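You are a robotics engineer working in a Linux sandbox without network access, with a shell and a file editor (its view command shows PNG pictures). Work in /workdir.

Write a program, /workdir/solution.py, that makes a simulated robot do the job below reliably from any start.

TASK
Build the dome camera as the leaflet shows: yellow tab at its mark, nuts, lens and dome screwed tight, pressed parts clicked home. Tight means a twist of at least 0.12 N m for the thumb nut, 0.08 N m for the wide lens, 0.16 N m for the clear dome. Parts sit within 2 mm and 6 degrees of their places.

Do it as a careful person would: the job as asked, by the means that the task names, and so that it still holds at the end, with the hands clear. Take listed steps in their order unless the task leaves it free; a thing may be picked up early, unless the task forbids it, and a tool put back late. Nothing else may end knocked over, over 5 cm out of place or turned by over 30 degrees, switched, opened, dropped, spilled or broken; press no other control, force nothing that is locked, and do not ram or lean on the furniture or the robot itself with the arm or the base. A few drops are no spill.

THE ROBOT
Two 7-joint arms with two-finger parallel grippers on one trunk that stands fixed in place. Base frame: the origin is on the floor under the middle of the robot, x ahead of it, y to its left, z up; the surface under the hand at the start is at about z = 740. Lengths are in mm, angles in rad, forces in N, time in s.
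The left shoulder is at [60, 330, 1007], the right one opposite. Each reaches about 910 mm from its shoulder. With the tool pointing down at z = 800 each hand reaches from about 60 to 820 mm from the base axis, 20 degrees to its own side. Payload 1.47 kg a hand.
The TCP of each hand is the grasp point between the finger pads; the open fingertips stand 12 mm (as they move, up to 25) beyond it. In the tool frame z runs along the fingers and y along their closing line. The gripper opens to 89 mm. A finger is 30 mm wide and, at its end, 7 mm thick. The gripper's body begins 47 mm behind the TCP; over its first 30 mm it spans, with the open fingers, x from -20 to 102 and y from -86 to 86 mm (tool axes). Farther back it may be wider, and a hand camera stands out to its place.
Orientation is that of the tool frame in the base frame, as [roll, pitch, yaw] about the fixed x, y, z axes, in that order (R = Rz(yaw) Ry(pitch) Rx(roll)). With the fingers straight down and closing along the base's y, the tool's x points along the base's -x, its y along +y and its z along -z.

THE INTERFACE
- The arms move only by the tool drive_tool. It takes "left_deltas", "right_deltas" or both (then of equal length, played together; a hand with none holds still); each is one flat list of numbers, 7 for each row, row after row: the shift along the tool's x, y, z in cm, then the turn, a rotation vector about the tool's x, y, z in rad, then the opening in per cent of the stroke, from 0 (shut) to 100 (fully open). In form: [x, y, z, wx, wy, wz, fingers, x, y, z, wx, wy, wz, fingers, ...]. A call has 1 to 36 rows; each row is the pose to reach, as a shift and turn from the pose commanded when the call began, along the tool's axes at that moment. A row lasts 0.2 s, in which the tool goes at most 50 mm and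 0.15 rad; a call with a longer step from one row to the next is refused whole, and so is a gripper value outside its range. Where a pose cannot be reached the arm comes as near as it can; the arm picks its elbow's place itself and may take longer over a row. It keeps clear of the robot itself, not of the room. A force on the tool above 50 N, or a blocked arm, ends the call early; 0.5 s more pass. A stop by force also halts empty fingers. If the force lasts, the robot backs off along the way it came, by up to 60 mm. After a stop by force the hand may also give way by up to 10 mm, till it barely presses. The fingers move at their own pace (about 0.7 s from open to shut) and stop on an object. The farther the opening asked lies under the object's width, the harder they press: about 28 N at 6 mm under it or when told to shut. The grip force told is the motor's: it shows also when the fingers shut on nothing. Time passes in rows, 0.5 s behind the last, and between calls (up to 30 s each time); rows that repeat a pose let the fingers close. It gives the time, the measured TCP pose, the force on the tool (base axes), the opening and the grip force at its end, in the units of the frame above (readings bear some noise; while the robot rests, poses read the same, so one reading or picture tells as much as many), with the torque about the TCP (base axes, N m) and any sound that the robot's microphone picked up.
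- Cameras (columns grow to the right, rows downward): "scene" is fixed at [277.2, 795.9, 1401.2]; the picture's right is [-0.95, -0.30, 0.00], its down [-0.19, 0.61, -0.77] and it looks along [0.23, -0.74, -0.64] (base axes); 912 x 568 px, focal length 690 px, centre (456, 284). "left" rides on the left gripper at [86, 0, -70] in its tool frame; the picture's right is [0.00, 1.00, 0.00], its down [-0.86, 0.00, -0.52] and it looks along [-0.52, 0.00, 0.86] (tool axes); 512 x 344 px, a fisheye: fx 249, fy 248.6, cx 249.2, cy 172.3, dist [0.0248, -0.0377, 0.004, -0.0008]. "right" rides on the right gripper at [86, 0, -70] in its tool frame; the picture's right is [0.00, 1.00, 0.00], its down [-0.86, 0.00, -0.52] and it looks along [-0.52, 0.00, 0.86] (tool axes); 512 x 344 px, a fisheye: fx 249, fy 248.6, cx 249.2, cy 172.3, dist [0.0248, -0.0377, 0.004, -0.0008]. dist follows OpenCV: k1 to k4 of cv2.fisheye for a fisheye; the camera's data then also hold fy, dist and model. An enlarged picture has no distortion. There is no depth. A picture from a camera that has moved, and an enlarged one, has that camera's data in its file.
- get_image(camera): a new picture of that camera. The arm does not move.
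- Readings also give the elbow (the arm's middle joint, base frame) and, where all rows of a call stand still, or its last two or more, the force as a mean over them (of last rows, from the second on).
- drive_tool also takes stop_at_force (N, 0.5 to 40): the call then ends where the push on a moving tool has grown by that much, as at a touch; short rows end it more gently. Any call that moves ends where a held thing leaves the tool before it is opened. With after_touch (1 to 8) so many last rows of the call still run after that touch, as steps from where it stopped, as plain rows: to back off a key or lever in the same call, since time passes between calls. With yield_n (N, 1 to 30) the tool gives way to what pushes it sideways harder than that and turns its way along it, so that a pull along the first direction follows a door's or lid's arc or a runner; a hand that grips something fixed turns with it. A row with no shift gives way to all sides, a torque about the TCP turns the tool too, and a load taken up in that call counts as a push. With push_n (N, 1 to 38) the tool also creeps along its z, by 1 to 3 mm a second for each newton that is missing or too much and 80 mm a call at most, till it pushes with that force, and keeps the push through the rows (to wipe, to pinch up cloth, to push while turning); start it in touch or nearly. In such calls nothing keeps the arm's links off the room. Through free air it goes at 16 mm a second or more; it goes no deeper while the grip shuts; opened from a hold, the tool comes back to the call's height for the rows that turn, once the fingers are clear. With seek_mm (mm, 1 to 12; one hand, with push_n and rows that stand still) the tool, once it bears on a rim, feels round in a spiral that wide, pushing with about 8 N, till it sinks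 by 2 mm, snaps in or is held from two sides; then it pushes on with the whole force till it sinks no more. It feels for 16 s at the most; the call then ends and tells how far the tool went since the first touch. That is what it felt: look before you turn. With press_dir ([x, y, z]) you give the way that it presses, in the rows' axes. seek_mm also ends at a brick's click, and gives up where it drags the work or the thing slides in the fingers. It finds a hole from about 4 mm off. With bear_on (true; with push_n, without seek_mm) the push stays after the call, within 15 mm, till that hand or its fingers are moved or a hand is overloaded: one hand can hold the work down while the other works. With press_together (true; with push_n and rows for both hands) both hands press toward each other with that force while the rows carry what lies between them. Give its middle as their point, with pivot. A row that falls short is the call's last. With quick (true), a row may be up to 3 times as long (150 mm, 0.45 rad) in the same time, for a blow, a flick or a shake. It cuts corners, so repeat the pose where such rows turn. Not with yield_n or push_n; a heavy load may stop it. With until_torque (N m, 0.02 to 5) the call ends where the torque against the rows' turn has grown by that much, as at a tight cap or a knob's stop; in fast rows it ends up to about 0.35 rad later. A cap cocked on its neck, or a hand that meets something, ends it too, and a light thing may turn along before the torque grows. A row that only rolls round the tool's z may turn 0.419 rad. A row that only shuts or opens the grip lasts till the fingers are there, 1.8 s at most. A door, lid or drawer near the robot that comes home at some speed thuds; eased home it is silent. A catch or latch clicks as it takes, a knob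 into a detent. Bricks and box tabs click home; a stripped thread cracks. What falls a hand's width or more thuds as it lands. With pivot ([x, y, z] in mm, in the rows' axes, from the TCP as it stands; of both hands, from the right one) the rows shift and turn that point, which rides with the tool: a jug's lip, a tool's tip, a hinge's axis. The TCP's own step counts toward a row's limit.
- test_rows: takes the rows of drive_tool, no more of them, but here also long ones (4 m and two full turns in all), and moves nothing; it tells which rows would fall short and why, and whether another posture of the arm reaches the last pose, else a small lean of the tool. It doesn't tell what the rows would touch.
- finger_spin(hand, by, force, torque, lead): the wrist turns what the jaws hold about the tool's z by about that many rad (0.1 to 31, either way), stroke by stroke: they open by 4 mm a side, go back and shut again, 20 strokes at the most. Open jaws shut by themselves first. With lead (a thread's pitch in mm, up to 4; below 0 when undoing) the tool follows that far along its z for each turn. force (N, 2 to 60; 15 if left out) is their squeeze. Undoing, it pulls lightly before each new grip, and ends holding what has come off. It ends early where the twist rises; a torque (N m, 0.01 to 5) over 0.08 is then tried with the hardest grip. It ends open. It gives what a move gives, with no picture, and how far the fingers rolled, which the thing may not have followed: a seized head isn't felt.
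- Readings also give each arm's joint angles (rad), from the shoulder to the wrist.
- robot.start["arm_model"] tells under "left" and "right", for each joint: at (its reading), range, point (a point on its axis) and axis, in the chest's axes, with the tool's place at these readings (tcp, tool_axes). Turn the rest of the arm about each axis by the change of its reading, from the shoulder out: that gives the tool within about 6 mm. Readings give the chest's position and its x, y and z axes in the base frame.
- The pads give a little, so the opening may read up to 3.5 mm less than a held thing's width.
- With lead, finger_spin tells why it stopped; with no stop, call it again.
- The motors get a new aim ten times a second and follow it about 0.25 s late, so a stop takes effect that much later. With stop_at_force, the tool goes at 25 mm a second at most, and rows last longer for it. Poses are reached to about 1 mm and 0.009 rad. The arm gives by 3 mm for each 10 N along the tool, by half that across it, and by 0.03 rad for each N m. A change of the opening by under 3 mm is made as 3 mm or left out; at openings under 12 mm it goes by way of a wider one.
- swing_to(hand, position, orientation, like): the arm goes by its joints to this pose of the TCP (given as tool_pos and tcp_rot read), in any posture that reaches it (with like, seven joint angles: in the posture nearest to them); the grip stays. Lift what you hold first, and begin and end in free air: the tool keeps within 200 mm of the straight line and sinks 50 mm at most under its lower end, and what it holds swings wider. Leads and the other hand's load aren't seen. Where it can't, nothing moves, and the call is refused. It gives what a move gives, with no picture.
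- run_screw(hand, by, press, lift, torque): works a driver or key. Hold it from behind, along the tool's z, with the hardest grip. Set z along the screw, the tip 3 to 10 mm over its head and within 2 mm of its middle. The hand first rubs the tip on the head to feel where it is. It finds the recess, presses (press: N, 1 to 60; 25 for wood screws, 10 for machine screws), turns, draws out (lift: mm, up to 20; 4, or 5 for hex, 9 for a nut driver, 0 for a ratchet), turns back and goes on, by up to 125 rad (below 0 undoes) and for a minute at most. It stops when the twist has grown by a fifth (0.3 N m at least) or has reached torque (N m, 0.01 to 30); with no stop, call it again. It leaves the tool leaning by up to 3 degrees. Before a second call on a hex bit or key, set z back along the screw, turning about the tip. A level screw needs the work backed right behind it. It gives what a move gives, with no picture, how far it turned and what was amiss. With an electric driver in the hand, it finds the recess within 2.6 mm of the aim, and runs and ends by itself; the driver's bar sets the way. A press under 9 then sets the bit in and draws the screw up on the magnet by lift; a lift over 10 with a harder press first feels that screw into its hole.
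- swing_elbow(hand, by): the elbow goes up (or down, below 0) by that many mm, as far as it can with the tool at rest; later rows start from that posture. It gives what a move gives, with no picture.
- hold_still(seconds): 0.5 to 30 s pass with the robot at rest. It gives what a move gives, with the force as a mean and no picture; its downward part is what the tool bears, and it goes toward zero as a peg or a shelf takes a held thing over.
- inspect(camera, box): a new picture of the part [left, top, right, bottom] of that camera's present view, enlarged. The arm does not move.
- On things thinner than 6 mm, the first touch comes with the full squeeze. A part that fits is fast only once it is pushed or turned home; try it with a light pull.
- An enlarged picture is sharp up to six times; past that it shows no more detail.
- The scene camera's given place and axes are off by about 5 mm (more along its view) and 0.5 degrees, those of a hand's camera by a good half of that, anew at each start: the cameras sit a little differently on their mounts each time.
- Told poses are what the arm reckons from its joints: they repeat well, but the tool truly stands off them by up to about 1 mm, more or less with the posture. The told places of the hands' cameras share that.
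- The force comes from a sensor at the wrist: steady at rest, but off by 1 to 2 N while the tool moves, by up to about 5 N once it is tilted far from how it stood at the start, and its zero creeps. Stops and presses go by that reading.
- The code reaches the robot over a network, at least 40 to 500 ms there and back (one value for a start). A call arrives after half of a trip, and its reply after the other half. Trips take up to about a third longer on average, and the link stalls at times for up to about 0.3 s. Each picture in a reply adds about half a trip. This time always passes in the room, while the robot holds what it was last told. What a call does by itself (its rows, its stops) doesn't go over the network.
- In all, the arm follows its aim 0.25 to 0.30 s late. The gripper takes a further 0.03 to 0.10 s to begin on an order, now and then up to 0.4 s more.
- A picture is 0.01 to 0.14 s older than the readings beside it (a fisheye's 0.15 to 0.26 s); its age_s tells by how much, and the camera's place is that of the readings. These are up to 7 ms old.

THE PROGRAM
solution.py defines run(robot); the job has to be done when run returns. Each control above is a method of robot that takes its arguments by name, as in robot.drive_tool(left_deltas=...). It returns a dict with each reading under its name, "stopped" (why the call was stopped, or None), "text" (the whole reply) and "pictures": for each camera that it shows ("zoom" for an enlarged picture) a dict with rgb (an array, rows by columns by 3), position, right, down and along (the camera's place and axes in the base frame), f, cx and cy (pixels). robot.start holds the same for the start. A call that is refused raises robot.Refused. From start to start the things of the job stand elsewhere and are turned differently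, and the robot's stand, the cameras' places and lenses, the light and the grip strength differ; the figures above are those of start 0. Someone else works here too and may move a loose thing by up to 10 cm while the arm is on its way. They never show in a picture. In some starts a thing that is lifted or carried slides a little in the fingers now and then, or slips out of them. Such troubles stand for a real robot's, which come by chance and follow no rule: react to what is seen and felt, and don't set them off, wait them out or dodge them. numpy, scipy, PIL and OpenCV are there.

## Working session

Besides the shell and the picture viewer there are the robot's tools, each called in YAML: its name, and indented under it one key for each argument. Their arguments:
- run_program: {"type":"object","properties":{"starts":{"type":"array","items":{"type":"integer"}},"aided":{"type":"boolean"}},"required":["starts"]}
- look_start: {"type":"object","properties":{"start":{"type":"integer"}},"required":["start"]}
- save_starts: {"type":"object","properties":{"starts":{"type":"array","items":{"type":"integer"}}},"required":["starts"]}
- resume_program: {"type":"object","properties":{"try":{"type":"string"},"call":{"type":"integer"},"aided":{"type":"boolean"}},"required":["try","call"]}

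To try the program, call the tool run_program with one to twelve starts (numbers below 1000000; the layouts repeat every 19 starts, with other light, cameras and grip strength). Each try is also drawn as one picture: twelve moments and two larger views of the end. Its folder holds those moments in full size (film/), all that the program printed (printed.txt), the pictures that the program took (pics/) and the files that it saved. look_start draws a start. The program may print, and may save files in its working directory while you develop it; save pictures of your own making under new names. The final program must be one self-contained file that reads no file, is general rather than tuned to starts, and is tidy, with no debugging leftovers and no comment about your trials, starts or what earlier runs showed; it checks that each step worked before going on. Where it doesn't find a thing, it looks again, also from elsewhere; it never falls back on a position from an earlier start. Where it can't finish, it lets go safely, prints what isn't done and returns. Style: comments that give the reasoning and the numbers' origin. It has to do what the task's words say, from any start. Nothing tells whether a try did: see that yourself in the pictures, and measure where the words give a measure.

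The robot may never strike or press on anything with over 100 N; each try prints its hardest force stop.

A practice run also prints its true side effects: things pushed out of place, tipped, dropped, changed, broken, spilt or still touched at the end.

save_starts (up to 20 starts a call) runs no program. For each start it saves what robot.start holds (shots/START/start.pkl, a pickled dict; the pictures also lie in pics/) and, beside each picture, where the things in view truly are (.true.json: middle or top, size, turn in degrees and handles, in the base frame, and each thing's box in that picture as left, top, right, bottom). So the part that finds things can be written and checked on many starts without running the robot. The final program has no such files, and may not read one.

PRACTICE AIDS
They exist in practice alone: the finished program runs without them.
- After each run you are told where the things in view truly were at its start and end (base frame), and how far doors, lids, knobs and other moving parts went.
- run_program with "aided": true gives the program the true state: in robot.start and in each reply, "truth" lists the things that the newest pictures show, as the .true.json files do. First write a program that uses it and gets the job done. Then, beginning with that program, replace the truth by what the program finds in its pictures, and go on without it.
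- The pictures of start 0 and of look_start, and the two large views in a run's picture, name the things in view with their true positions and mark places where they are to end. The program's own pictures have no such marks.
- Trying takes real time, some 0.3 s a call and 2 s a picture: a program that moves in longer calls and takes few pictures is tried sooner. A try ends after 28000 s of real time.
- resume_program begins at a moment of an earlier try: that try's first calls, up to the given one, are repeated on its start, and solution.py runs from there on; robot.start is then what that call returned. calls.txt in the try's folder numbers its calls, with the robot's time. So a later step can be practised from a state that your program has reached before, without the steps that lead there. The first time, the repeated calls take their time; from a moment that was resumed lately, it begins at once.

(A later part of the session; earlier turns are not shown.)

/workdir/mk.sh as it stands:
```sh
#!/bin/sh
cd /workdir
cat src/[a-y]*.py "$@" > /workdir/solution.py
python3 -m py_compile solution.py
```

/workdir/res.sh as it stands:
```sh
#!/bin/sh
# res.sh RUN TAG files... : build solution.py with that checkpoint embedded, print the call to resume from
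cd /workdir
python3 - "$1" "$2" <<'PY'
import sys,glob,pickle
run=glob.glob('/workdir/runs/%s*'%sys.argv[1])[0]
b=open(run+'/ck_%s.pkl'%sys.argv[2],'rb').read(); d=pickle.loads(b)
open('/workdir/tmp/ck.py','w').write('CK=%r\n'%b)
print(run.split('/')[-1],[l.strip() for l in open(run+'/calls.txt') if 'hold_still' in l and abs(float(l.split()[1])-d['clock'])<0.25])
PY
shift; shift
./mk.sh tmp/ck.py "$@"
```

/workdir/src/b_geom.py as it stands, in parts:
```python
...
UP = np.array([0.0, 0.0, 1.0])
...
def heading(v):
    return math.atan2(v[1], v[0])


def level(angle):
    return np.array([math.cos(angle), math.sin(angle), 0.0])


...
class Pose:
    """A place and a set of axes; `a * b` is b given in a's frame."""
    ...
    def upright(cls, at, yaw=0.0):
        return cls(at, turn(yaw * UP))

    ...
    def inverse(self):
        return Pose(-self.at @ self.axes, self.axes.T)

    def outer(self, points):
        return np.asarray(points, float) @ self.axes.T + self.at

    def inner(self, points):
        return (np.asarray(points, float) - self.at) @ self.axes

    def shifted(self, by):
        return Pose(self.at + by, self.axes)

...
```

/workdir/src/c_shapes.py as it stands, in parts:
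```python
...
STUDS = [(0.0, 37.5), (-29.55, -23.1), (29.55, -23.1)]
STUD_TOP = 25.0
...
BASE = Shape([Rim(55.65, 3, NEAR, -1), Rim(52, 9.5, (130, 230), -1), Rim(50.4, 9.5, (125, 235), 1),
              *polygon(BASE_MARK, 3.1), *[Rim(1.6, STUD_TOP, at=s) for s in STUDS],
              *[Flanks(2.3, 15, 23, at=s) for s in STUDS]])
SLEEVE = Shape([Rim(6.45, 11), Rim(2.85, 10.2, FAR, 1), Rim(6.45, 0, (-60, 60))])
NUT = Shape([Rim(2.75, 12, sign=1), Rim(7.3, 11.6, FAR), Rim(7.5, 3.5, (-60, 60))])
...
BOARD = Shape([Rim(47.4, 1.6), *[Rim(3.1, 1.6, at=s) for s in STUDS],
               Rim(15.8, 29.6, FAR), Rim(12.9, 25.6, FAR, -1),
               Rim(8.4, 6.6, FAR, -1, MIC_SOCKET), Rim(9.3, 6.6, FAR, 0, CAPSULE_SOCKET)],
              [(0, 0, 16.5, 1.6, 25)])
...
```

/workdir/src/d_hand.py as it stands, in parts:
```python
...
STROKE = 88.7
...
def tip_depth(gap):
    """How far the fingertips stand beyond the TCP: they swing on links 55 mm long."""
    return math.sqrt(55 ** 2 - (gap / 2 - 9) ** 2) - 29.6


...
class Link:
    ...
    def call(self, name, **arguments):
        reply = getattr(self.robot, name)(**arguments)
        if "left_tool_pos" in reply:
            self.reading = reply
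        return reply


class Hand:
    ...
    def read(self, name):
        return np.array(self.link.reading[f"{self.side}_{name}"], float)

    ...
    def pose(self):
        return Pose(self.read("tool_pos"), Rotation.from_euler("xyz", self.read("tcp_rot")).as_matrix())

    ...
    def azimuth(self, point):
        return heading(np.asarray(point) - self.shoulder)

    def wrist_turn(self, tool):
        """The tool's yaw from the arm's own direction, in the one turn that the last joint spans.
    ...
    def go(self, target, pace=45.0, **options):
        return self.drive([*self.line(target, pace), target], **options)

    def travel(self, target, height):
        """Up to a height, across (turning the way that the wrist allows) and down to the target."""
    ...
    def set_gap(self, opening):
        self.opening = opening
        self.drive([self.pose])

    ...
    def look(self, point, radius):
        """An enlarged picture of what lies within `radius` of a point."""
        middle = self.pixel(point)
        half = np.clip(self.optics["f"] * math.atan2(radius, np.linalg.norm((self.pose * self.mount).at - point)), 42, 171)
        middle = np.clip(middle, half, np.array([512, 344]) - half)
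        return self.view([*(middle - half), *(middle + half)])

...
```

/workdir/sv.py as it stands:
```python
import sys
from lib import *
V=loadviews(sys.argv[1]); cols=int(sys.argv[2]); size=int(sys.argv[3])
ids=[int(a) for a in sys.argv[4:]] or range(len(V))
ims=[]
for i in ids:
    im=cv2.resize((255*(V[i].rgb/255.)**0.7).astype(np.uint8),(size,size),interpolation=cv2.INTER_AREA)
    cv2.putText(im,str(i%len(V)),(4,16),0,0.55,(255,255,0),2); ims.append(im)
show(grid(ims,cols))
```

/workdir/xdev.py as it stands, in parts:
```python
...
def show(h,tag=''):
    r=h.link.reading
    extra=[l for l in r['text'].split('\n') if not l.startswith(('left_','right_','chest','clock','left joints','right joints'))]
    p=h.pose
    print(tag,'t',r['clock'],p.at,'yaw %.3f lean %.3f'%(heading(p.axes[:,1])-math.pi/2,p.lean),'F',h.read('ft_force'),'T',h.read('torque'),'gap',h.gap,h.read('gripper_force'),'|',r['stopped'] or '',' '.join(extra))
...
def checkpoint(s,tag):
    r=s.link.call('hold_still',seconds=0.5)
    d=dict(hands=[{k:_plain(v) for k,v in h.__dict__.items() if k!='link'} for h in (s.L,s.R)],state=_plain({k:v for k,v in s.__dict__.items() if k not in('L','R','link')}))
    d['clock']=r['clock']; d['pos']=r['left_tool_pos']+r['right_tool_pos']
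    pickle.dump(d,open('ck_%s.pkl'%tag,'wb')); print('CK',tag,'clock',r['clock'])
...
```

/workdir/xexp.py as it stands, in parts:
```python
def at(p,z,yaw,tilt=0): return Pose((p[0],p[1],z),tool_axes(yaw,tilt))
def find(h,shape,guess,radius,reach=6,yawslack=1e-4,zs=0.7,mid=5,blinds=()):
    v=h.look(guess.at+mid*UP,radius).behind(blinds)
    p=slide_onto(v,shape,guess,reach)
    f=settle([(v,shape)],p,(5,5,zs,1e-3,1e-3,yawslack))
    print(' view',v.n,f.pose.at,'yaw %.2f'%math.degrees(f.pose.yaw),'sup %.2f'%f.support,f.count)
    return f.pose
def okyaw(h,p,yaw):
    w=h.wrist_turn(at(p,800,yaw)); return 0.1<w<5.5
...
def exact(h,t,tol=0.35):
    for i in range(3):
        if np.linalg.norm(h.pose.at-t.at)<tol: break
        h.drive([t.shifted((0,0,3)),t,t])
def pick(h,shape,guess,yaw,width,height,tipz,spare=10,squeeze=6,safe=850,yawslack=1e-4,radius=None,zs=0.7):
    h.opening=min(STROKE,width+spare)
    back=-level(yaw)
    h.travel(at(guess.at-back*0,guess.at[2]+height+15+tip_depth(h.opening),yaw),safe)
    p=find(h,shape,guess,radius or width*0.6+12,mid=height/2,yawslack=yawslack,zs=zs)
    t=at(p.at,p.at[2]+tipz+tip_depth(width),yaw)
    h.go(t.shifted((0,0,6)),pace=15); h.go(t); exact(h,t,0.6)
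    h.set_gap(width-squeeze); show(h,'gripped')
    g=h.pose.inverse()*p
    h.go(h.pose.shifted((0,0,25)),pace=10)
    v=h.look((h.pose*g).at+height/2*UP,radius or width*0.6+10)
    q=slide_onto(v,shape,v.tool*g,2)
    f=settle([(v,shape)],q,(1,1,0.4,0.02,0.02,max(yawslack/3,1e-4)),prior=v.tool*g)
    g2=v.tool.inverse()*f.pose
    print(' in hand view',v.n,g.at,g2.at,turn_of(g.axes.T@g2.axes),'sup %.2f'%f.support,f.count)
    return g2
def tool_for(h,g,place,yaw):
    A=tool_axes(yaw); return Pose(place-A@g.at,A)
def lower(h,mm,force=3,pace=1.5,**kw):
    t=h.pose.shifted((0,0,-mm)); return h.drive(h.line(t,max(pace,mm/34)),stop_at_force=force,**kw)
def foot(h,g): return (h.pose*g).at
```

resume_program:
  try: "008_start0"
  call: 15

```text
start 0: the program ran to its end; ended at 127 s after 78 calls; force stops 2, the hardest at 60 N; side effects: dome board is still touched; picture: runs/011_start0/film.png
truly, at the start (base frame, mm): camera base middle [524.0, 42.0, 752.0], turned 129.0 degrees; spacer sleeve middle [506.0, 176.0, 745.0], turned 43.0 degrees; spacer sleeve middle [659.0, 41.0, 745.0], turned -25.0 degrees; spacer sleeve middle [386.0, 10.0, 745.0], turned 13.0 degrees; round board middle [598.0, 287.0, 763.0], turned -118.0 degrees; drying capsule middle [526.0, 372.0, 755.0], turned -29.0 degrees; light seal middle [414.0, -163.0, 753.0], turned 93.0 degrees; dome liner middle [622.0, -170.0, 760.0], turned 62.0 degrees; thumb nut middle [561.0, 207.0, 754.0], turned -130.0 degrees; thumb nut middle [485.0, 292.0, 754.0], turned -104.0 degrees; thumb nut middle [512.0, 319.0, 754.0], turned 47.0 degrees; microphone middle [512.0, 436.0, 755.0], turned 136.0 degrees; radio card middle [477.0, 399.0, 751.0], turned 153.0 degrees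; night module middle [720.0, 67.0, 750.0], turned -51.0 degrees; infrared ring middle [511.0, -159.0, 755.0], turned 153.0 degrees; wide lens middle [408.0, -251.0, 754.0], turned -1.0 degrees
truly, at the end (base frame, mm): camera base middle [523.0, 42.0, 752.0], turned 128.0 degrees; spacer sleeve middle [473.0, 174.0, 746.0], turned -173.0 degrees; spacer sleeve middle [560.0, 33.0, 749.0], turned -41.0 degrees; spacer sleeve middle [523.0, 80.0, 749.0], turned 111.0 degrees; round board middle [522.0, 42.0, 788.0], turned 128.0 degrees; drying capsule middle [526.0, 373.0, 755.0], turned -29.0 degrees; light seal middle [414.0, -163.0, 753.0], turned 93.0 degrees; dome liner middle [622.0, -170.0, 760.0], turned 62.0 degrees; thumb nut middle [561.0, 208.0, 754.0], turned -130.0 degrees; thumb nut middle [486.0, 294.0, 754.0], turned -104.0 degrees; thumb nut middle [512.0, 320.0, 754.0], turned 47.0 degrees; microphone middle [512.0, 438.0, 755.0], turned 136.0 degrees; radio card middle [477.0, 401.0, 751.0], turned 152.0 degrees; night module middle [720.0, 67.0, 750.0], turned -51.0 degrees; infrared ring middle [511.0, -159.0, 755.0], turned 153.0 degrees; wide lens middle [408.0, -251.0, 754.0], turned -1.0 degrees
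9 (left hand): the force on the tool changed by as much as was asked; the commanded pose now lies on the row's line, as far along as the tool got stops so far: 2, the hardest at 60 N stopped in row 9 (left hand): the force on the tool changed by as much as was asked; the commanded pose now lies on the row's line, as far along as the tool got
foot [-0.4  36.6  17.86]
 view 6 [659.46  40.61 739.76] yaw -25.00 sup 0.95 125
gripped t 65.9 [659.8  40.4 768.9] yaw 0.150 lean 0.006 F [0.  0.4 0.1] T [-0.05  0.    0.01] gap 12.7 21.1 |  stops so far: 2, the hardest at 60 N
 in hand view 7 [ 0.21  0.09 29.15] [ 0.1   0.   29.27] [ 0.  0. -0.] sup 0.87 98
 view 8 [524.57  41.   740.36] yaw 128.65 sup 0.71 403
off [0.01 0.17 2.24]
lowered t 78.7 [561.3  32.  777.7] yaw -0.234 lean 0.007 F [0.1 0.3 0.2] T [-0.02  0.03  0.02] gap 12.7 21.2 | stopped in row 14 (left hand): the force on the tool changed by as much as was asked; the commanded pose now lies on the row's line, as far along as the tool got stops so far: 2, the hardest at 60 N stopped in row 14 (left hand): the force on the tool changed by as much as was asked; the commanded pose now lies on the row's line, as far along as the tool got
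foot [-29.99 -22.82   7.94]
 view 11 [386.76   8.82 739.31] yaw 13.00 sup 0.97 125
gripped t 88.3 [386.5   8.9 768.3] yaw -0.177 lean 0.010 F [0.  0.2 0.1] T [-0.04  0.01  0.  ] gap 12.0 17.5 |  stops so far: 2, the hardest at 60 N
 in hand view 12 [-0.53 -0.13 28.99] [-0.74 -0.02 29.02] [-0.  0.  0.] sup 1.00 92
 view 13 [522.55  40.94 740.75] yaw 128.21 sup 0.73 403
off [ 0.01 -0.13  1.17]
lowered t 101.1 [522.9  78.4 791.2] yaw -4.701 lean 0.006 F [ 0.3  0.2 -0.1] T [-0.01  0.06  0.01] gap 12.0 17.8 | stopped in row 6 (left hand): the force on the tool changed by as much as was asked; the commanded pose now lies on the row's line, as far along as the tool got stops so far: 2, the hardest at 60 N stopped in row 6 (left hand): the force on the tool changed by as much as was asked; the commanded pose now lies on the row's line, as far along as the tool got
foot [ 29.63 -24.06  21.37]
CK sleeves clock 104.7
 view 16 [599.42 287.61 749.  ] yaw -118.27 sup 0.89 431
gripped t 118.8 [599.4 287.4 787.2] yaw -2.064 lean 0.002 F [0.1 0.4 0.1] T [-0.05  0.03  0.01] gap 31.5 17.0 |  stops so far: 2, the hardest at 60 N
 in hand view 17 [ 0.2  -0.02 38.2 ] [ 0.46  0.12 39.02] [ 0.01 -0.01  0.  ] sup 0.86 334
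CK board_held clock 121.4
wrist 2.7942713380663693 0.013140605707353708
real 185
```

```bash
cd /workdir && sed -i 's/^    print(tag,.t.,r\[.clock.\].*/    extra=" ".join(x for x in extra if not x.startswith(("stopped in","stops so far")))\n    print(tag,"t",r["clock"],p.at,"yaw %.3f lean %.3f"%(heading(p.axes[:,1])-math.pi\/2,p.lean),"F",h.read("ft_force"),"T",h.read("torque"),"gap",h.gap,h.read("gripper_force"),"|",(r["stopped"] or "").split("; the commanded")[0],extra)/' xdev.py; head -12 runs/011_start0/printed.txt | cut -c1-500; python3 sv.py 011 5 380
```

```text
resumed [-449.7  -80.1 -879.4 -449.4  379.9 -950.2]
 view 0 [524.88  40.8  741.15] yaw 128.59 sup 0.85 431
 view 1 [506.45 175.19 739.43] yaw 43.00 sup 1.00 125
gripped t 35.2 [508.7 178.9 772. ] yaw 0.281 lean 0.016 F [-3.   5.7 12.7] T [ 0.12 -0.14  0.09] gap 20.3 22.6 |  stops so far: 2, the hardest at 60 N
 in hand view 2 [ 3.52 -2.53 32.57] [ 3.82 -4.05 32.61] [ 0. -0.  0.] sup 0.38 47
 view 3 [523.8   40.5  740.01] yaw 128.67 sup 0.82 365
off [0.16 0.15 1.66]
lowered t 51.8 [495.1  11.9 790.5] yaw -2.472 lean 0.005 F [0.1 0.  0.4] T [0.   0.04 0.  ] gap 6.8 0.1 | stopped in row 9 (left hand): the force on the tool changed by as much as was asked; the commanded pose now lies on the row's line, as far along as the tool got stops so far: 2, the hardest at 60 N stopped in row 9 (left hand): the force on the tool changed by as much as was asked; the commanded pose now lies on the row's line, as far along as the tool got
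foot [-0.4  36.6  17.86]
 view 6 [659.46  40.61 739.76] yaw -25.00 sup 0.95 125
gripped t 65.9 [659.8  40.4 768.9] yaw 0.150 lean 0.006 F [0.  0.4 0.1] T [-0.05  0.    0.01] gap 12.7 21.1 |  stops so far: 2, the hardest at 60 N
 in hand view 7 [ 0.21  0.09 29.15] [ 0.1   0.   29.27] [ 0.  0. -0.] sup 0.87 98
```

View /workdir/tmp/m.png

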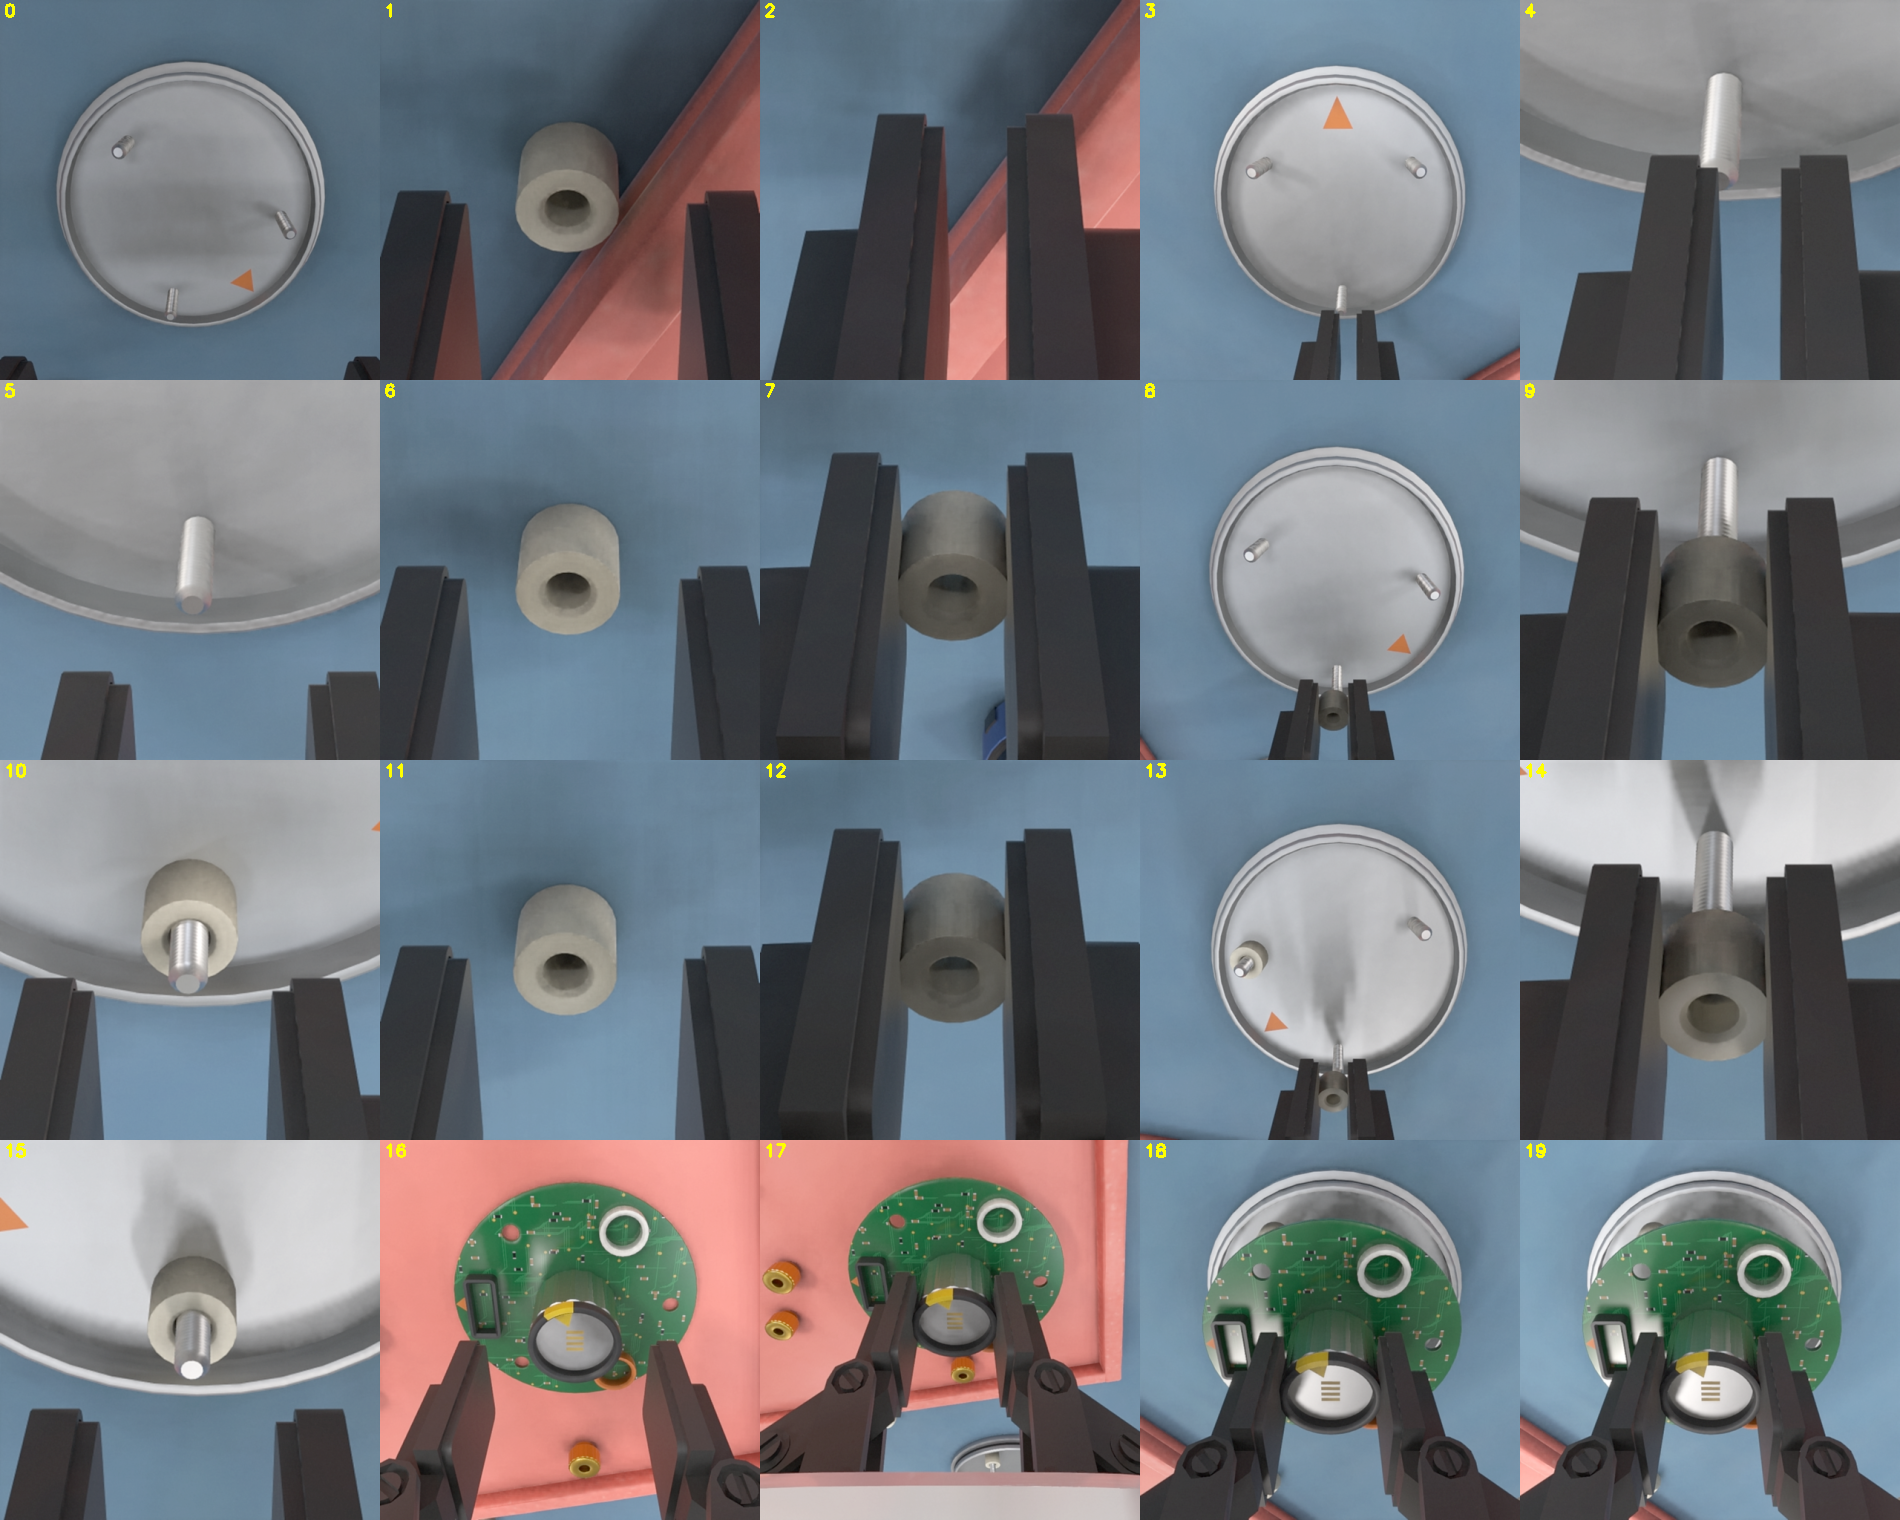

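```bash
cd /workdir && python3 - <<'EOF'
s=open('xexp.py').read()
s=s.replace("radius=None,zs=0.7):\n    h.opening","radius=None,zs=0.7,off=0):\n    h.opening").replace("t=at(p.at,p.at[2]+tipz+tip_depth(width),yaw)","t=at(p.at+off*level(yaw),p.at[2]+tipz+tip_depth(width),yaw)")
s+='''
def find_base(h,b,reach=3,**k): return find(h,BASE,b,70,reach,yawslack=0.03,zs=0.3,**k)
def find_board(h,b,reach=3,**k): return find(h,BOARD,b,62,reach,yawslack=0.03,zs=0.5,**k)
def flat(p,z): return Pose.upright((*p.at[:2],z),p.yaw)
'''
open('xexp.py','w').write(s)
EOF
cat > e4.py <<'EOF'
def main(robot,s):
    L,R=s.L,s.R
    b=s.T['camera base'][0]
    L.opening=STROKE; L.travel(at(b.at+(30,0,0),830,0.0),860); b=find_base(L,b,6)
    for k,sl in enumerate(s.T['spacer sleeve']):
        g=pick(L,SLEEVE,sl,L.azimuth(sl.at)+0.6 if k else 1.33,13,11,4,off=0 if k else -6)
        st=b.outer((*STUDS[k],STUD_TOP))
        yaw=heading(st-b.at)
        if not okyaw(L,st,yaw): yaw+=math.pi
        L.travel(tool_for(L,g,st+6*UP,yaw),830)
        b=find_base(L,flat(b,740)); st=b.outer((*STUDS[k],STUD_TOP))
        t=tool_for(L,g,st+2*UP,yaw); L.go(t); exact(L,t)
        stop=lower(L,2+22-3.5,force=6); show(L,'lowered'); print('foot',b.inner(foot(L,g)))
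        L.set_gap(19); L.go(L.pose.shifted((0,0,30)),pace=10)
    b=find_base(L,flat(b,740))
    s.b=b
    checkpoint(s,'sleeves')
    bd=s.T['round board'][0]
    g=pick(L,BOARD,bd,bd.yaw+(0 if okyaw(L,bd.at,bd.yaw) else math.pi),32,29.6,14,spare=14,yawslack=0.05,radius=65,zs=0.3)
    s.g=g
    checkpoint(s,'board_held')
    t=(b*Pose((0,0,STUD_TOP+4)))*g.inverse(); print('wrist',L.wrist_turn(t),t.lean)
    L.travel(t,870); exact(L,t)
    v=L.look(b.at+20*UP,70)
    lower(L,18,force=6); show(L,'board'); print(b.inner(foot(L,g)))
    lower(L,8,force=10); show(L,'board'); print(b.inner(foot(L,g)))
    L.look(b.at+20*UP,70)
    L.set_gap(45); L.go(L.pose.shifted((0,0,40)),pace=10)
    s.bd=find_board(L,b*Pose((0,0,14)))
    checkpoint(s,'board')
    g=pick(L,NUT,s.T['thumb nut'][1],0.6,15,12,5.5)
    s.g=g
    k=0; st=s.bd.outer((*STUDS[k],11)); yaw=heading(st-b.at)
    if not okyaw(L,st,yaw): yaw+=math.pi
    L.travel(tool_for(L,g,st+4*UP,yaw),850)
    s.bd=find_board(L,s.bd); st=s.bd.outer((*STUDS[k],11))
    t=tool_for(L,g,st+2*UP,yaw); L.go(t); exact(L,t)
    L.look(st,20)
    checkpoint(s,'nut_over')
    lower(L,8,force=4,pace=1); show(L,'nut'); print(s.bd.inner(foot(L,g)))
    L.look(st,20)
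EOF
./res.sh 008 cal xdev.py xexp.py e4.py
```

```text
008_start0 ['15 17.5 s hold_still']
```

resume_program:
  try: "008_start0"
  call: 15

```text
start 0: the program ran to its end; ended at 167 s after 103 calls; force stops 2, the hardest at 65 N; side effects: dome nut1 is still touched; picture: runs/012_start0/film.png
truly, at the start (base frame, mm): camera base middle [524.0, 42.0, 752.0], turned 129.0 degrees; spacer sleeve middle [506.0, 176.0, 745.0], turned 43.0 degrees; spacer sleeve middle [659.0, 41.0, 745.0], turned -25.0 degrees; spacer sleeve middle [386.0, 10.0, 745.0], turned 13.0 degrees; round board middle [598.0, 287.0, 763.0], turned -118.0 degrees; drying capsule middle [526.0, 372.0, 755.0], turned -29.0 degrees; light seal middle [414.0, -163.0, 753.0], turned 93.0 degrees; dome liner middle [622.0, -170.0, 760.0], turned 62.0 degrees; thumb nut middle [561.0, 207.0, 754.0], turned -130.0 degrees; thumb nut middle [485.0, 292.0, 754.0], turned -104.0 degrees; thumb nut middle [512.0, 319.0, 754.0], turned 47.0 degrees; microphone middle [512.0, 436.0, 755.0], turned 136.0 degrees; radio card middle [477.0, 399.0, 751.0], turned 153.0 degrees; night module middle [720.0, 67.0, 750.0], turned -51.0 degrees; infrared ring middle [511.0, -159.0, 755.0], turned 153.0 degrees; wide lens middle [408.0, -251.0, 754.0], turned -1.0 degrees
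truly, at the end (base frame, mm): camera base middle [523.0, 41.0, 752.0], turned 129.0 degrees; spacer sleeve middle [506.0, 176.0, 745.0], turned 43.0 degrees; spacer sleeve middle [560.0, 32.0, 750.0], turned -37.0 degrees; spacer sleeve middle [523.0, 78.0, 750.0], turned 113.0 degrees; round board middle [521.0, 39.0, 767.0], turned 129.0 degrees; drying capsule middle [526.0, 372.0, 755.0], turned -29.0 degrees; light seal middle [414.0, -163.0, 753.0], turned 93.0 degrees; dome liner middle [622.0, -170.0, 760.0], turned 62.0 degrees; thumb nut middle [561.0, 207.0, 754.0], turned -130.0 degrees; thumb nut middle [494.0, 17.0, 768.0], turned 84.0 degrees; thumb nut middle [512.0, 319.0, 754.0], turned 47.0 degrees; microphone middle [512.0, 436.0, 755.0], turned 136.0 degrees; radio card middle [477.0, 399.0, 751.0], turned 153.0 degrees; night module middle [720.0, 67.0, 750.0], turned -51.0 degrees; infrared ring middle [511.0, -159.0, 755.0], turned 153.0 degrees; wide lens middle [408.0, -251.0, 754.0], turned -1.0 degrees
28
 view 3 [524.08  40.59 739.66] yaw 128.99 sup 0.76 338
lowered t 47.6 [494.7  23.5 790.4] yaw -2.465 lean 0.003 F [-0.2  0.4  2.1] T [-0.04  0.04  0.  ] gap 6.1 0.0 |  
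foot [-0.43 36.98  7.6 ]
 view 4 [658.76  40.89 739.31] yaw -25.00 sup 0.95 125
gripped t 65.2 [659.5  41.5 769.1] yaw 0.157 lean 0.002 F [ 0.1  0.3 -0.1] T [-0.03  0.01  0.  ] gap 12.7 22.7 |  
 in hand view 5 [ 0.82 -0.44 29.79] [-0.41  0.04 29.65] [ 0.  0. -0.] sup 0.91 98
 view 6 [524.82  40.62 741.04] yaw 128.70 sup 0.70 403
lowered t 75.2 [561.5  32.2 777.6] yaw -0.222 lean 0.002 F [0.3 0.1 0.6] T [-0.01  0.03  0.01] gap 12.7 22.1 |  
foot [-29.85 -23.62   6.8 ]
 view 7 [386.4    8.95 739.4 ] yaw 13.00 sup 0.96 125
gripped t 87.2 [386.1   9.  768.2] yaw -0.173 lean 0.006 F [ 0.2  0.4 -0.1] T [-0.05  0.03  0.01] gap 12.0 17.4 |  
 in hand view 8 [-0.13  0.05 28.8 ] [-0.21  0.02 28.94] [-0. -0. -0.] sup 0.98 92
 view 9 [524.25  40.85 740.75] yaw 128.65 sup 0.67 403
lowered t 101.6 [523.9  78.1 777.1] yaw -4.695 lean 0.004 F [-0.1  0.4  1.2] T [-0.02  0.04  0.01] gap 12.0 17.6 |  
foot [ 29.4  -23.16   7.33]
 view 10 [524.38  40.55 740.79] yaw 128.67 sup 0.81 405
CK sleeves clock 105.3
 view 11 [599.06 286.37 748.81] yaw -118.16 sup 0.91 430
gripped t 117.1 [599.2 286.7 788. ] yaw -2.060 lean 0.006 F [0.1 0.  0.1] T [-0.02  0.    0.01] gap 31.5 22.1 |  
 in hand view 12 [-0.35 -0.19 39.19] [-0.13 -0.07 39.73] [ 0.01 -0.01  0.  ] sup 0.83 333
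CK board_held clock 119.8
wrist 2.801932720123424 0.005249883777865889
board t 132.7 [524.1  39.5 794.9] yaw -4.043 lean 0.012 F [-1.4  0.3  5.1] T [ 0.01 -0.02  0.02] gap 31.5 22.0 |  
[-0.66  0.32 14.39]
board t 134.3 [524.5  40.3 794.9] yaw -4.041 lean 0.011 F [-0.1  0.1  1.3] T [-0.03 -0.02  0.01] gap 31.5 21.5 | stopped in row 5 (left hand): the force on the tool changed by as much as was asked 
[-0.2  -0.46 14.38]
 view 15 [526.12  38.67 755.59] yaw 128.42 sup 0.40 436
CK board clock 138.3
 view 16 [484.62 291.28 748.83] yaw -104.00 sup 0.98 133
gripped t 149.0 [484.3 291.5 778.7] yaw 0.596 lean 0.004 F [ 0.1  0.3 -0.2] T [-0.05  0.03  0.01] gap 15.2 27.5 |  
 in hand view 17 [-0.14 -0.47 29.87] [ 0.12  0.07 29.76] [0.01 0.01 0.  ] sup 0.95 131
 view 18 [523.49  40.1  755.32] yaw 128.14 sup 0.44 433
CK nut_over clock 164.3
nut t 166.7 [494.7  17.4 792.7] yaw -2.396 lean 0.007 F [0.4 0.2 0.1] T [-0.03  0.06  0.02] gap 15.2 27.5 | stopped in row 8 (left hand): the force on the tool changed by as much as was asked 
[-0.12 36.73  7.68]
real 232
```

```bash
cd /workdir && head -7 runs/012_start0/printed.txt | cut -c1-400; python3 sv.py 012 4 470 1 2 10 13 14 15 17 18 19 20
```

```text
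resumed [-449.7  -80.1 -879.4 -449.4  379.9 -950.2]
 view 0 [524.9   40.8  741.09] yaw 128.58 sup 0.85 431
 view 1 [505.98 175.18 739.36] yaw 43.00 sup 1.00 125
gripped t 31.4 [510.3 170.8 782.5] yaw 1.337 lean 0.008 F [-2.   0.7  4.9] T [0.07 0.01 0.  ] gap 6.1 0.0 |  
 in hand view 2 [-2.95  5.37 43.15] [-3.27  5.58 43.11] [0. 0. 0.] sup 0.07 28
 view 3 [524.08  40.59 739.66] yaw 128.99 sup 0.76 338
lowered t 47.6 [494.7  23.5 790.4] yaw -2.465 lean 0.003 F [-0.2  0.4  2.1] T [-0.04  0.04  0.  ] gap 6.1 0.0 |  
```

View /workdir/tmp/m.png

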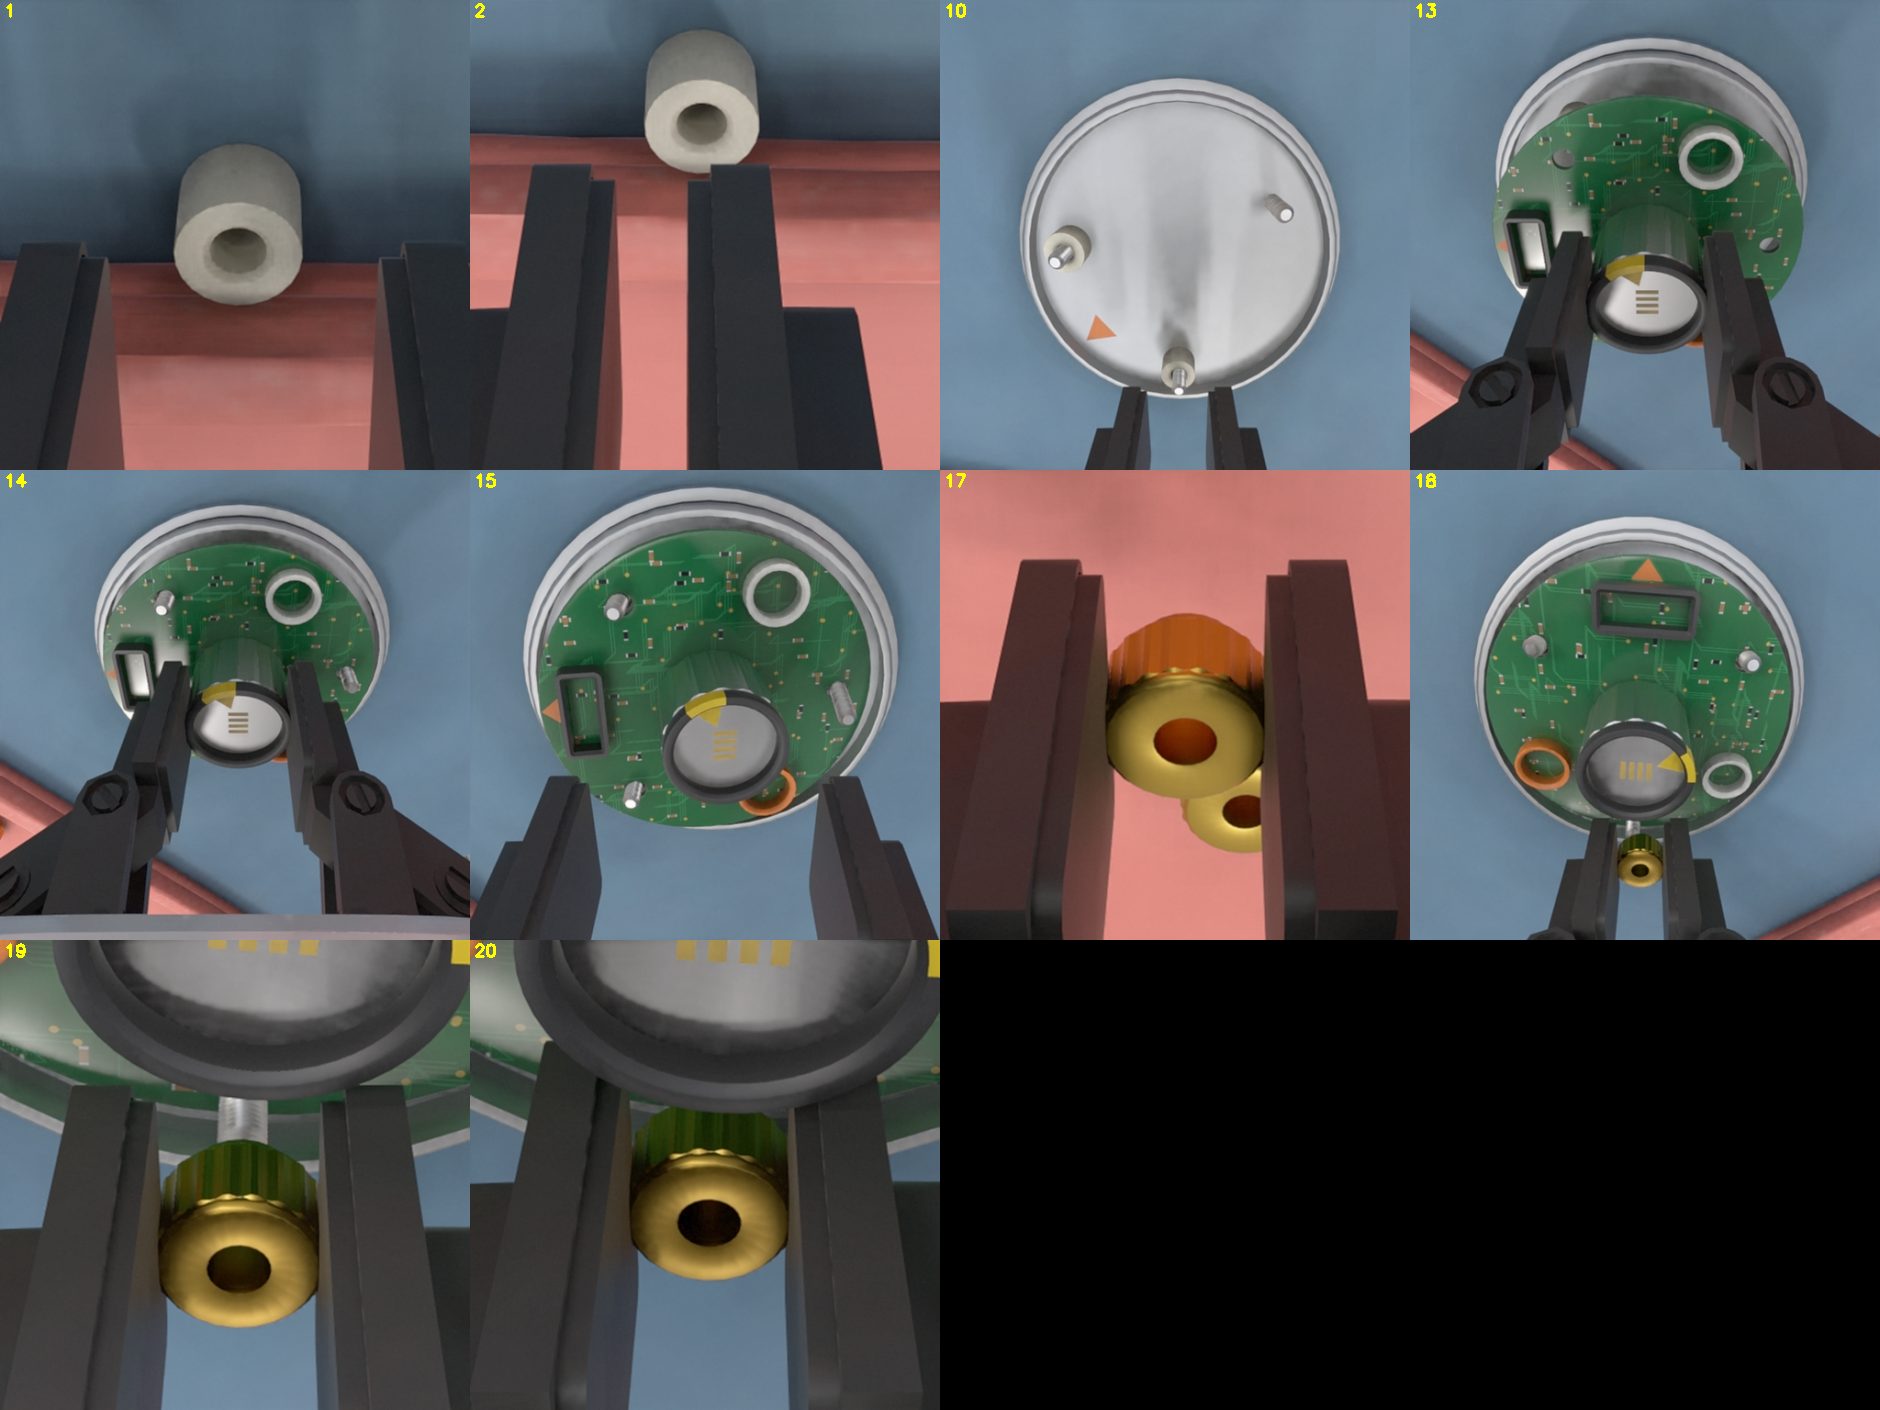

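```bash
cd /workdir && sed -i 's/off=0 if k else -6/off=0 if k else -10/; s/0.6,15,12,5.5)/0.6,15,12,5.5,off=9)/' e4.py && cat >> e4.py <<'EOF'
    checkpoint(s,'nut_on')
    piv=[float(x) for x in g.at]
    def stroke(ang,n,**kw):
        return s.link.call('drive_tool',left_deltas=[x for i in range(1,n+1) for x in (0,0,0,0,0,ang*i/n,100*L.opening/STROKE)],pivot=piv,**kw)
    for i in range(3):
        stroke(0.8,6,push_n=4,until_torque=0.1); show(L,'turn'); print(s.bd.inner(foot(L,g)))
        L.set_gap(20); stroke(-1.6 if i==0 else -1.6,12); L.set_gap(9); show(L,'back')
        stroke(0.8,6,push_n=4,until_torque=0.1); show(L,'turn'); print(s.bd.inner(foot(L,g)))
    L.look(st,20)
EOF
./res.sh 008 cal xdev.py xexp.py e4.py
```

```text
008_start0 ['15 17.5 s hold_still']
```

resume_program:
  try: "008_start0"
  call: 15

```text
start 0: the program ran to its end; ended at 183 s after 112 calls; force stops 3, the hardest at 58 N; side effects: dome nut1 is still touched; picture: runs/013_start0/film.png
truly, at the start (base frame, mm): camera base middle [524.0, 42.0, 752.0], turned 129.0 degrees; spacer sleeve middle [506.0, 176.0, 745.0], turned 43.0 degrees; spacer sleeve middle [659.0, 41.0, 745.0], turned -25.0 degrees; spacer sleeve middle [386.0, 10.0, 745.0], turned 13.0 degrees; round board middle [598.0, 287.0, 763.0], turned -118.0 degrees; drying capsule middle [526.0, 372.0, 755.0], turned -29.0 degrees; light seal middle [414.0, -163.0, 753.0], turned 93.0 degrees; dome liner middle [622.0, -170.0, 760.0], turned 62.0 degrees; thumb nut middle [561.0, 207.0, 754.0], turned -130.0 degrees; thumb nut middle [485.0, 292.0, 754.0], turned -104.0 degrees; thumb nut middle [512.0, 319.0, 754.0], turned 47.0 degrees; microphone middle [512.0, 436.0, 755.0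], turned 136.0 degrees; radio card middle [477.0, 399.0, 751.0], turned 153.0 degrees; night module middle [720.0, 67.0, 750.0], turned -51.0 degrees; infrared ring middle [511.0, -159.0, 755.0], turned 153.0 degrees; wide lens middle [408.0, -251.0, 754.0], turned -1.0 degrees
truly, at the end (base frame, mm): camera base middle [523.0, 41.0, 752.0], turned 130.0 degrees; spacer sleeve middle [506.0, 176.0, 745.0], turned 43.0 degrees; spacer sleeve middle [560.0, 34.0, 750.0], turned -40.0 degrees; spacer sleeve middle [522.0, 79.0, 750.0], turned 117.0 degrees; round board middle [521.0, 39.0, 767.0], turned 130.0 degrees; drying capsule middle [526.0, 372.0, 755.0], turned -29.0 degrees; light seal middle [414.0, -163.0, 753.0], turned 93.0 degrees; dome liner middle [622.0, -170.0, 760.0], turned 62.0 degrees; thumb nut middle [561.0, 207.0, 754.0], turned -130.0 degrees; thumb nut middle [494.0, 16.0, 767.0], turned 166.0 degrees; thumb nut middle [512.0, 319.0, 754.0], turned 47.0 degrees; microphone middle [512.0, 436.0, 755.0], turned 136.0 degrees; radio card middle [477.0, 399.0, 751.0], turned 153.0 degrees; night module middle [720.0, 67.0, 750.0], turned -51.0 degrees; infrared ring middle [511.0, -159.0, 755.0], turned 153.0 degrees; wide lens middle [408.0, -251.0, 754.0], turned -1.0 degrees
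 t 111.5 [599.3 286.7 787.6] yaw -2.060 lean 0.006 F [ 0.2  0.3 -0.1] T [-0.04  0.02  0.  ] gap 31.5 21.5 |  
 in hand view 12 [-0.36 -0.45 39.07] [-0.38 -0.01 39.36] [ 0.01 -0.01  0.  ] sup 0.83 333
CK board_held clock 114.1
wrist 2.7983515196131927 0.010324101334206198
board t 125.7 [523.2  40.  805.1] yaw -4.043 lean 0.009 F [ 0.1  0.2 -0.1] T [-0.04  0.05  0.01] gap 31.5 21.6 | stopped in row 7 (left hand): the force on the tool changed by as much as was asked 
[-0.98  0.62 25.25]
board t 127.5 [523.3  40.2 805.1] yaw -4.043 lean 0.009 F [ 0.5 -0.1  0.6] T [-0.05  0.08  0.02] gap 31.5 21.1 | stopped in row 6 (left hand): the force on the tool changed by as much as was asked 
[-0.88  0.42 25.25]
 view 15 [524.66  39.01 755.13] yaw 128.67 sup 0.36 440
CK board clock 131.5
 view 16 [485.4  291.01 749.09] yaw -104.00 sup 0.98 133
gripped t 139.8 [492.7 296.5 779.9] yaw 0.601 lean 0.003 F [ 0.1  0.2 -0.1] T [-0.03  0.02  0.01] gap 15.2 27.7 |  
 in hand view 17 [ 9.19 -0.36 30.79] [ 9.65  0.07 30.78] [ 0.01  0.01 -0.  ] sup 0.98 131
 view 18 [522.44  39.89 756.01] yaw 128.44 sup 0.52 436
CK nut_over clock 151.3
nut t 153.6 [486.9  10.5 795.8] yaw -2.393 lean 0.006 F [ 0.1  0.4 -0.3] T [0.02 0.01 0.02] gap 15.2 28.2 | stopped in row 8 (left hand): the force on the tool changed by as much as was asked 
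[-0.05 36.48  9.08]
CK nut_on clock 154.7
turn t 156.5 [483.2  16.2 793.6] yaw -3.194 lean 0.003 F [-3.2  2.5  6.6] T [0.01 0.07 0.04] gap 15.2 27.5 |  
[-0.5  38.28  6.86]
back t 162.1 [492.5   7.  791. ] yaw -1.599 lean 0.001 F [ 0.7  0.3 -0.1] T [-0.05  0.03  0.  ] gap 15.2 17.0 |  
turn t 164.3 [486.5   9.7 791.1] yaw -2.395 lean 0.004 F [-0.9  1.4  5.2] T [0.09 0.   0.04] gap 15.2 16.8 |  
[-0.74 37.28  4.38]
turn t 166.1 [484.   16.2 790.8] yaw -3.202 lean 0.008 F [-0.6  0.4  5.2] T [-0.01  0.02  0.02] gap 15.2 16.8 |  
[-1.36 37.61  4.15]
back t 172.5 [493.4   7.  788.2] yaw -1.596 lean 0.002 F [0.3 0.2 0. ] T [-0.03  0.05  0.  ] gap 15.2 27.4 |  
turn t 174.3 [487.    9.9 788. ] yaw -2.393 lean 0.004 F [0.9 0.3 2.8] T [0.05 0.   0.03] gap 15.2 28.1 |  
[-0.88 36.77  1.28]
turn t 176.1 [484.7  16.2 788. ] yaw -3.196 lean 0.005 F [ 2.3 -0.5  2.4] T [-0.07  0.02  0.  ] gap 15.2 27.6 |  
[-1.65 37.01  1.33]
back t 181.2 [493.2   6.7 785.9] yaw -1.596 lean 0.003 F [-0.3  0.2 -0.3] T [-0.04 -0.01  0.01] gap 14.8 21.4 |  
turn t 183.1 [487.    9.4 785.6] yaw -2.393 lean 0.005 F [ 1.1 -0.9  2.6] T [0.04 0.02 0.  ] gap 14.8 21.6 |  
[-1.27 36.99 -1.09]
real 274
```

```bash
cd /workdir && head -8 runs/013_start0/printed.txt | cut -c1-400; python3 sv.py 013 4 470 1 2 13 14 15 19 20 21
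```

```text
resumed [-449.7  -80.1 -879.4 -449.4  379.9 -950.2]
 view 0 [524.9   40.8  741.09] yaw 128.58 sup 0.85 431
 view 1 [506.18 175.21 739.43] yaw 43.00 sup 1.00 125
gripped t 32.2 [508.7 167.8 782.6] yaw 1.342 lean 0.010 F [-0.1 -0.2  2.7] T [0.05 0.02 0.01] gap 6.5 0.4 | stopped in row 1 (left hand): the force on the tool passed its limit at 50 N (the readings are from after the stop) 
 in hand view 2 [-6.26  4.29 43.21] [-5.49  3.47 43.31] [ 0. -0.  0.] sup 0.24 42
 view 3 [523.96  40.81 739.9 ] yaw 128.79 sup 0.81 355
lowered t 48.1 [496.2  24.3 790.4] yaw -2.470 lean 0.004 F [-0.4 -0.2  1. ] T [-0.01  0.    0.  ] gap 6.5 0.1 |  
foot [ 0.92 37.48  7.19]
```

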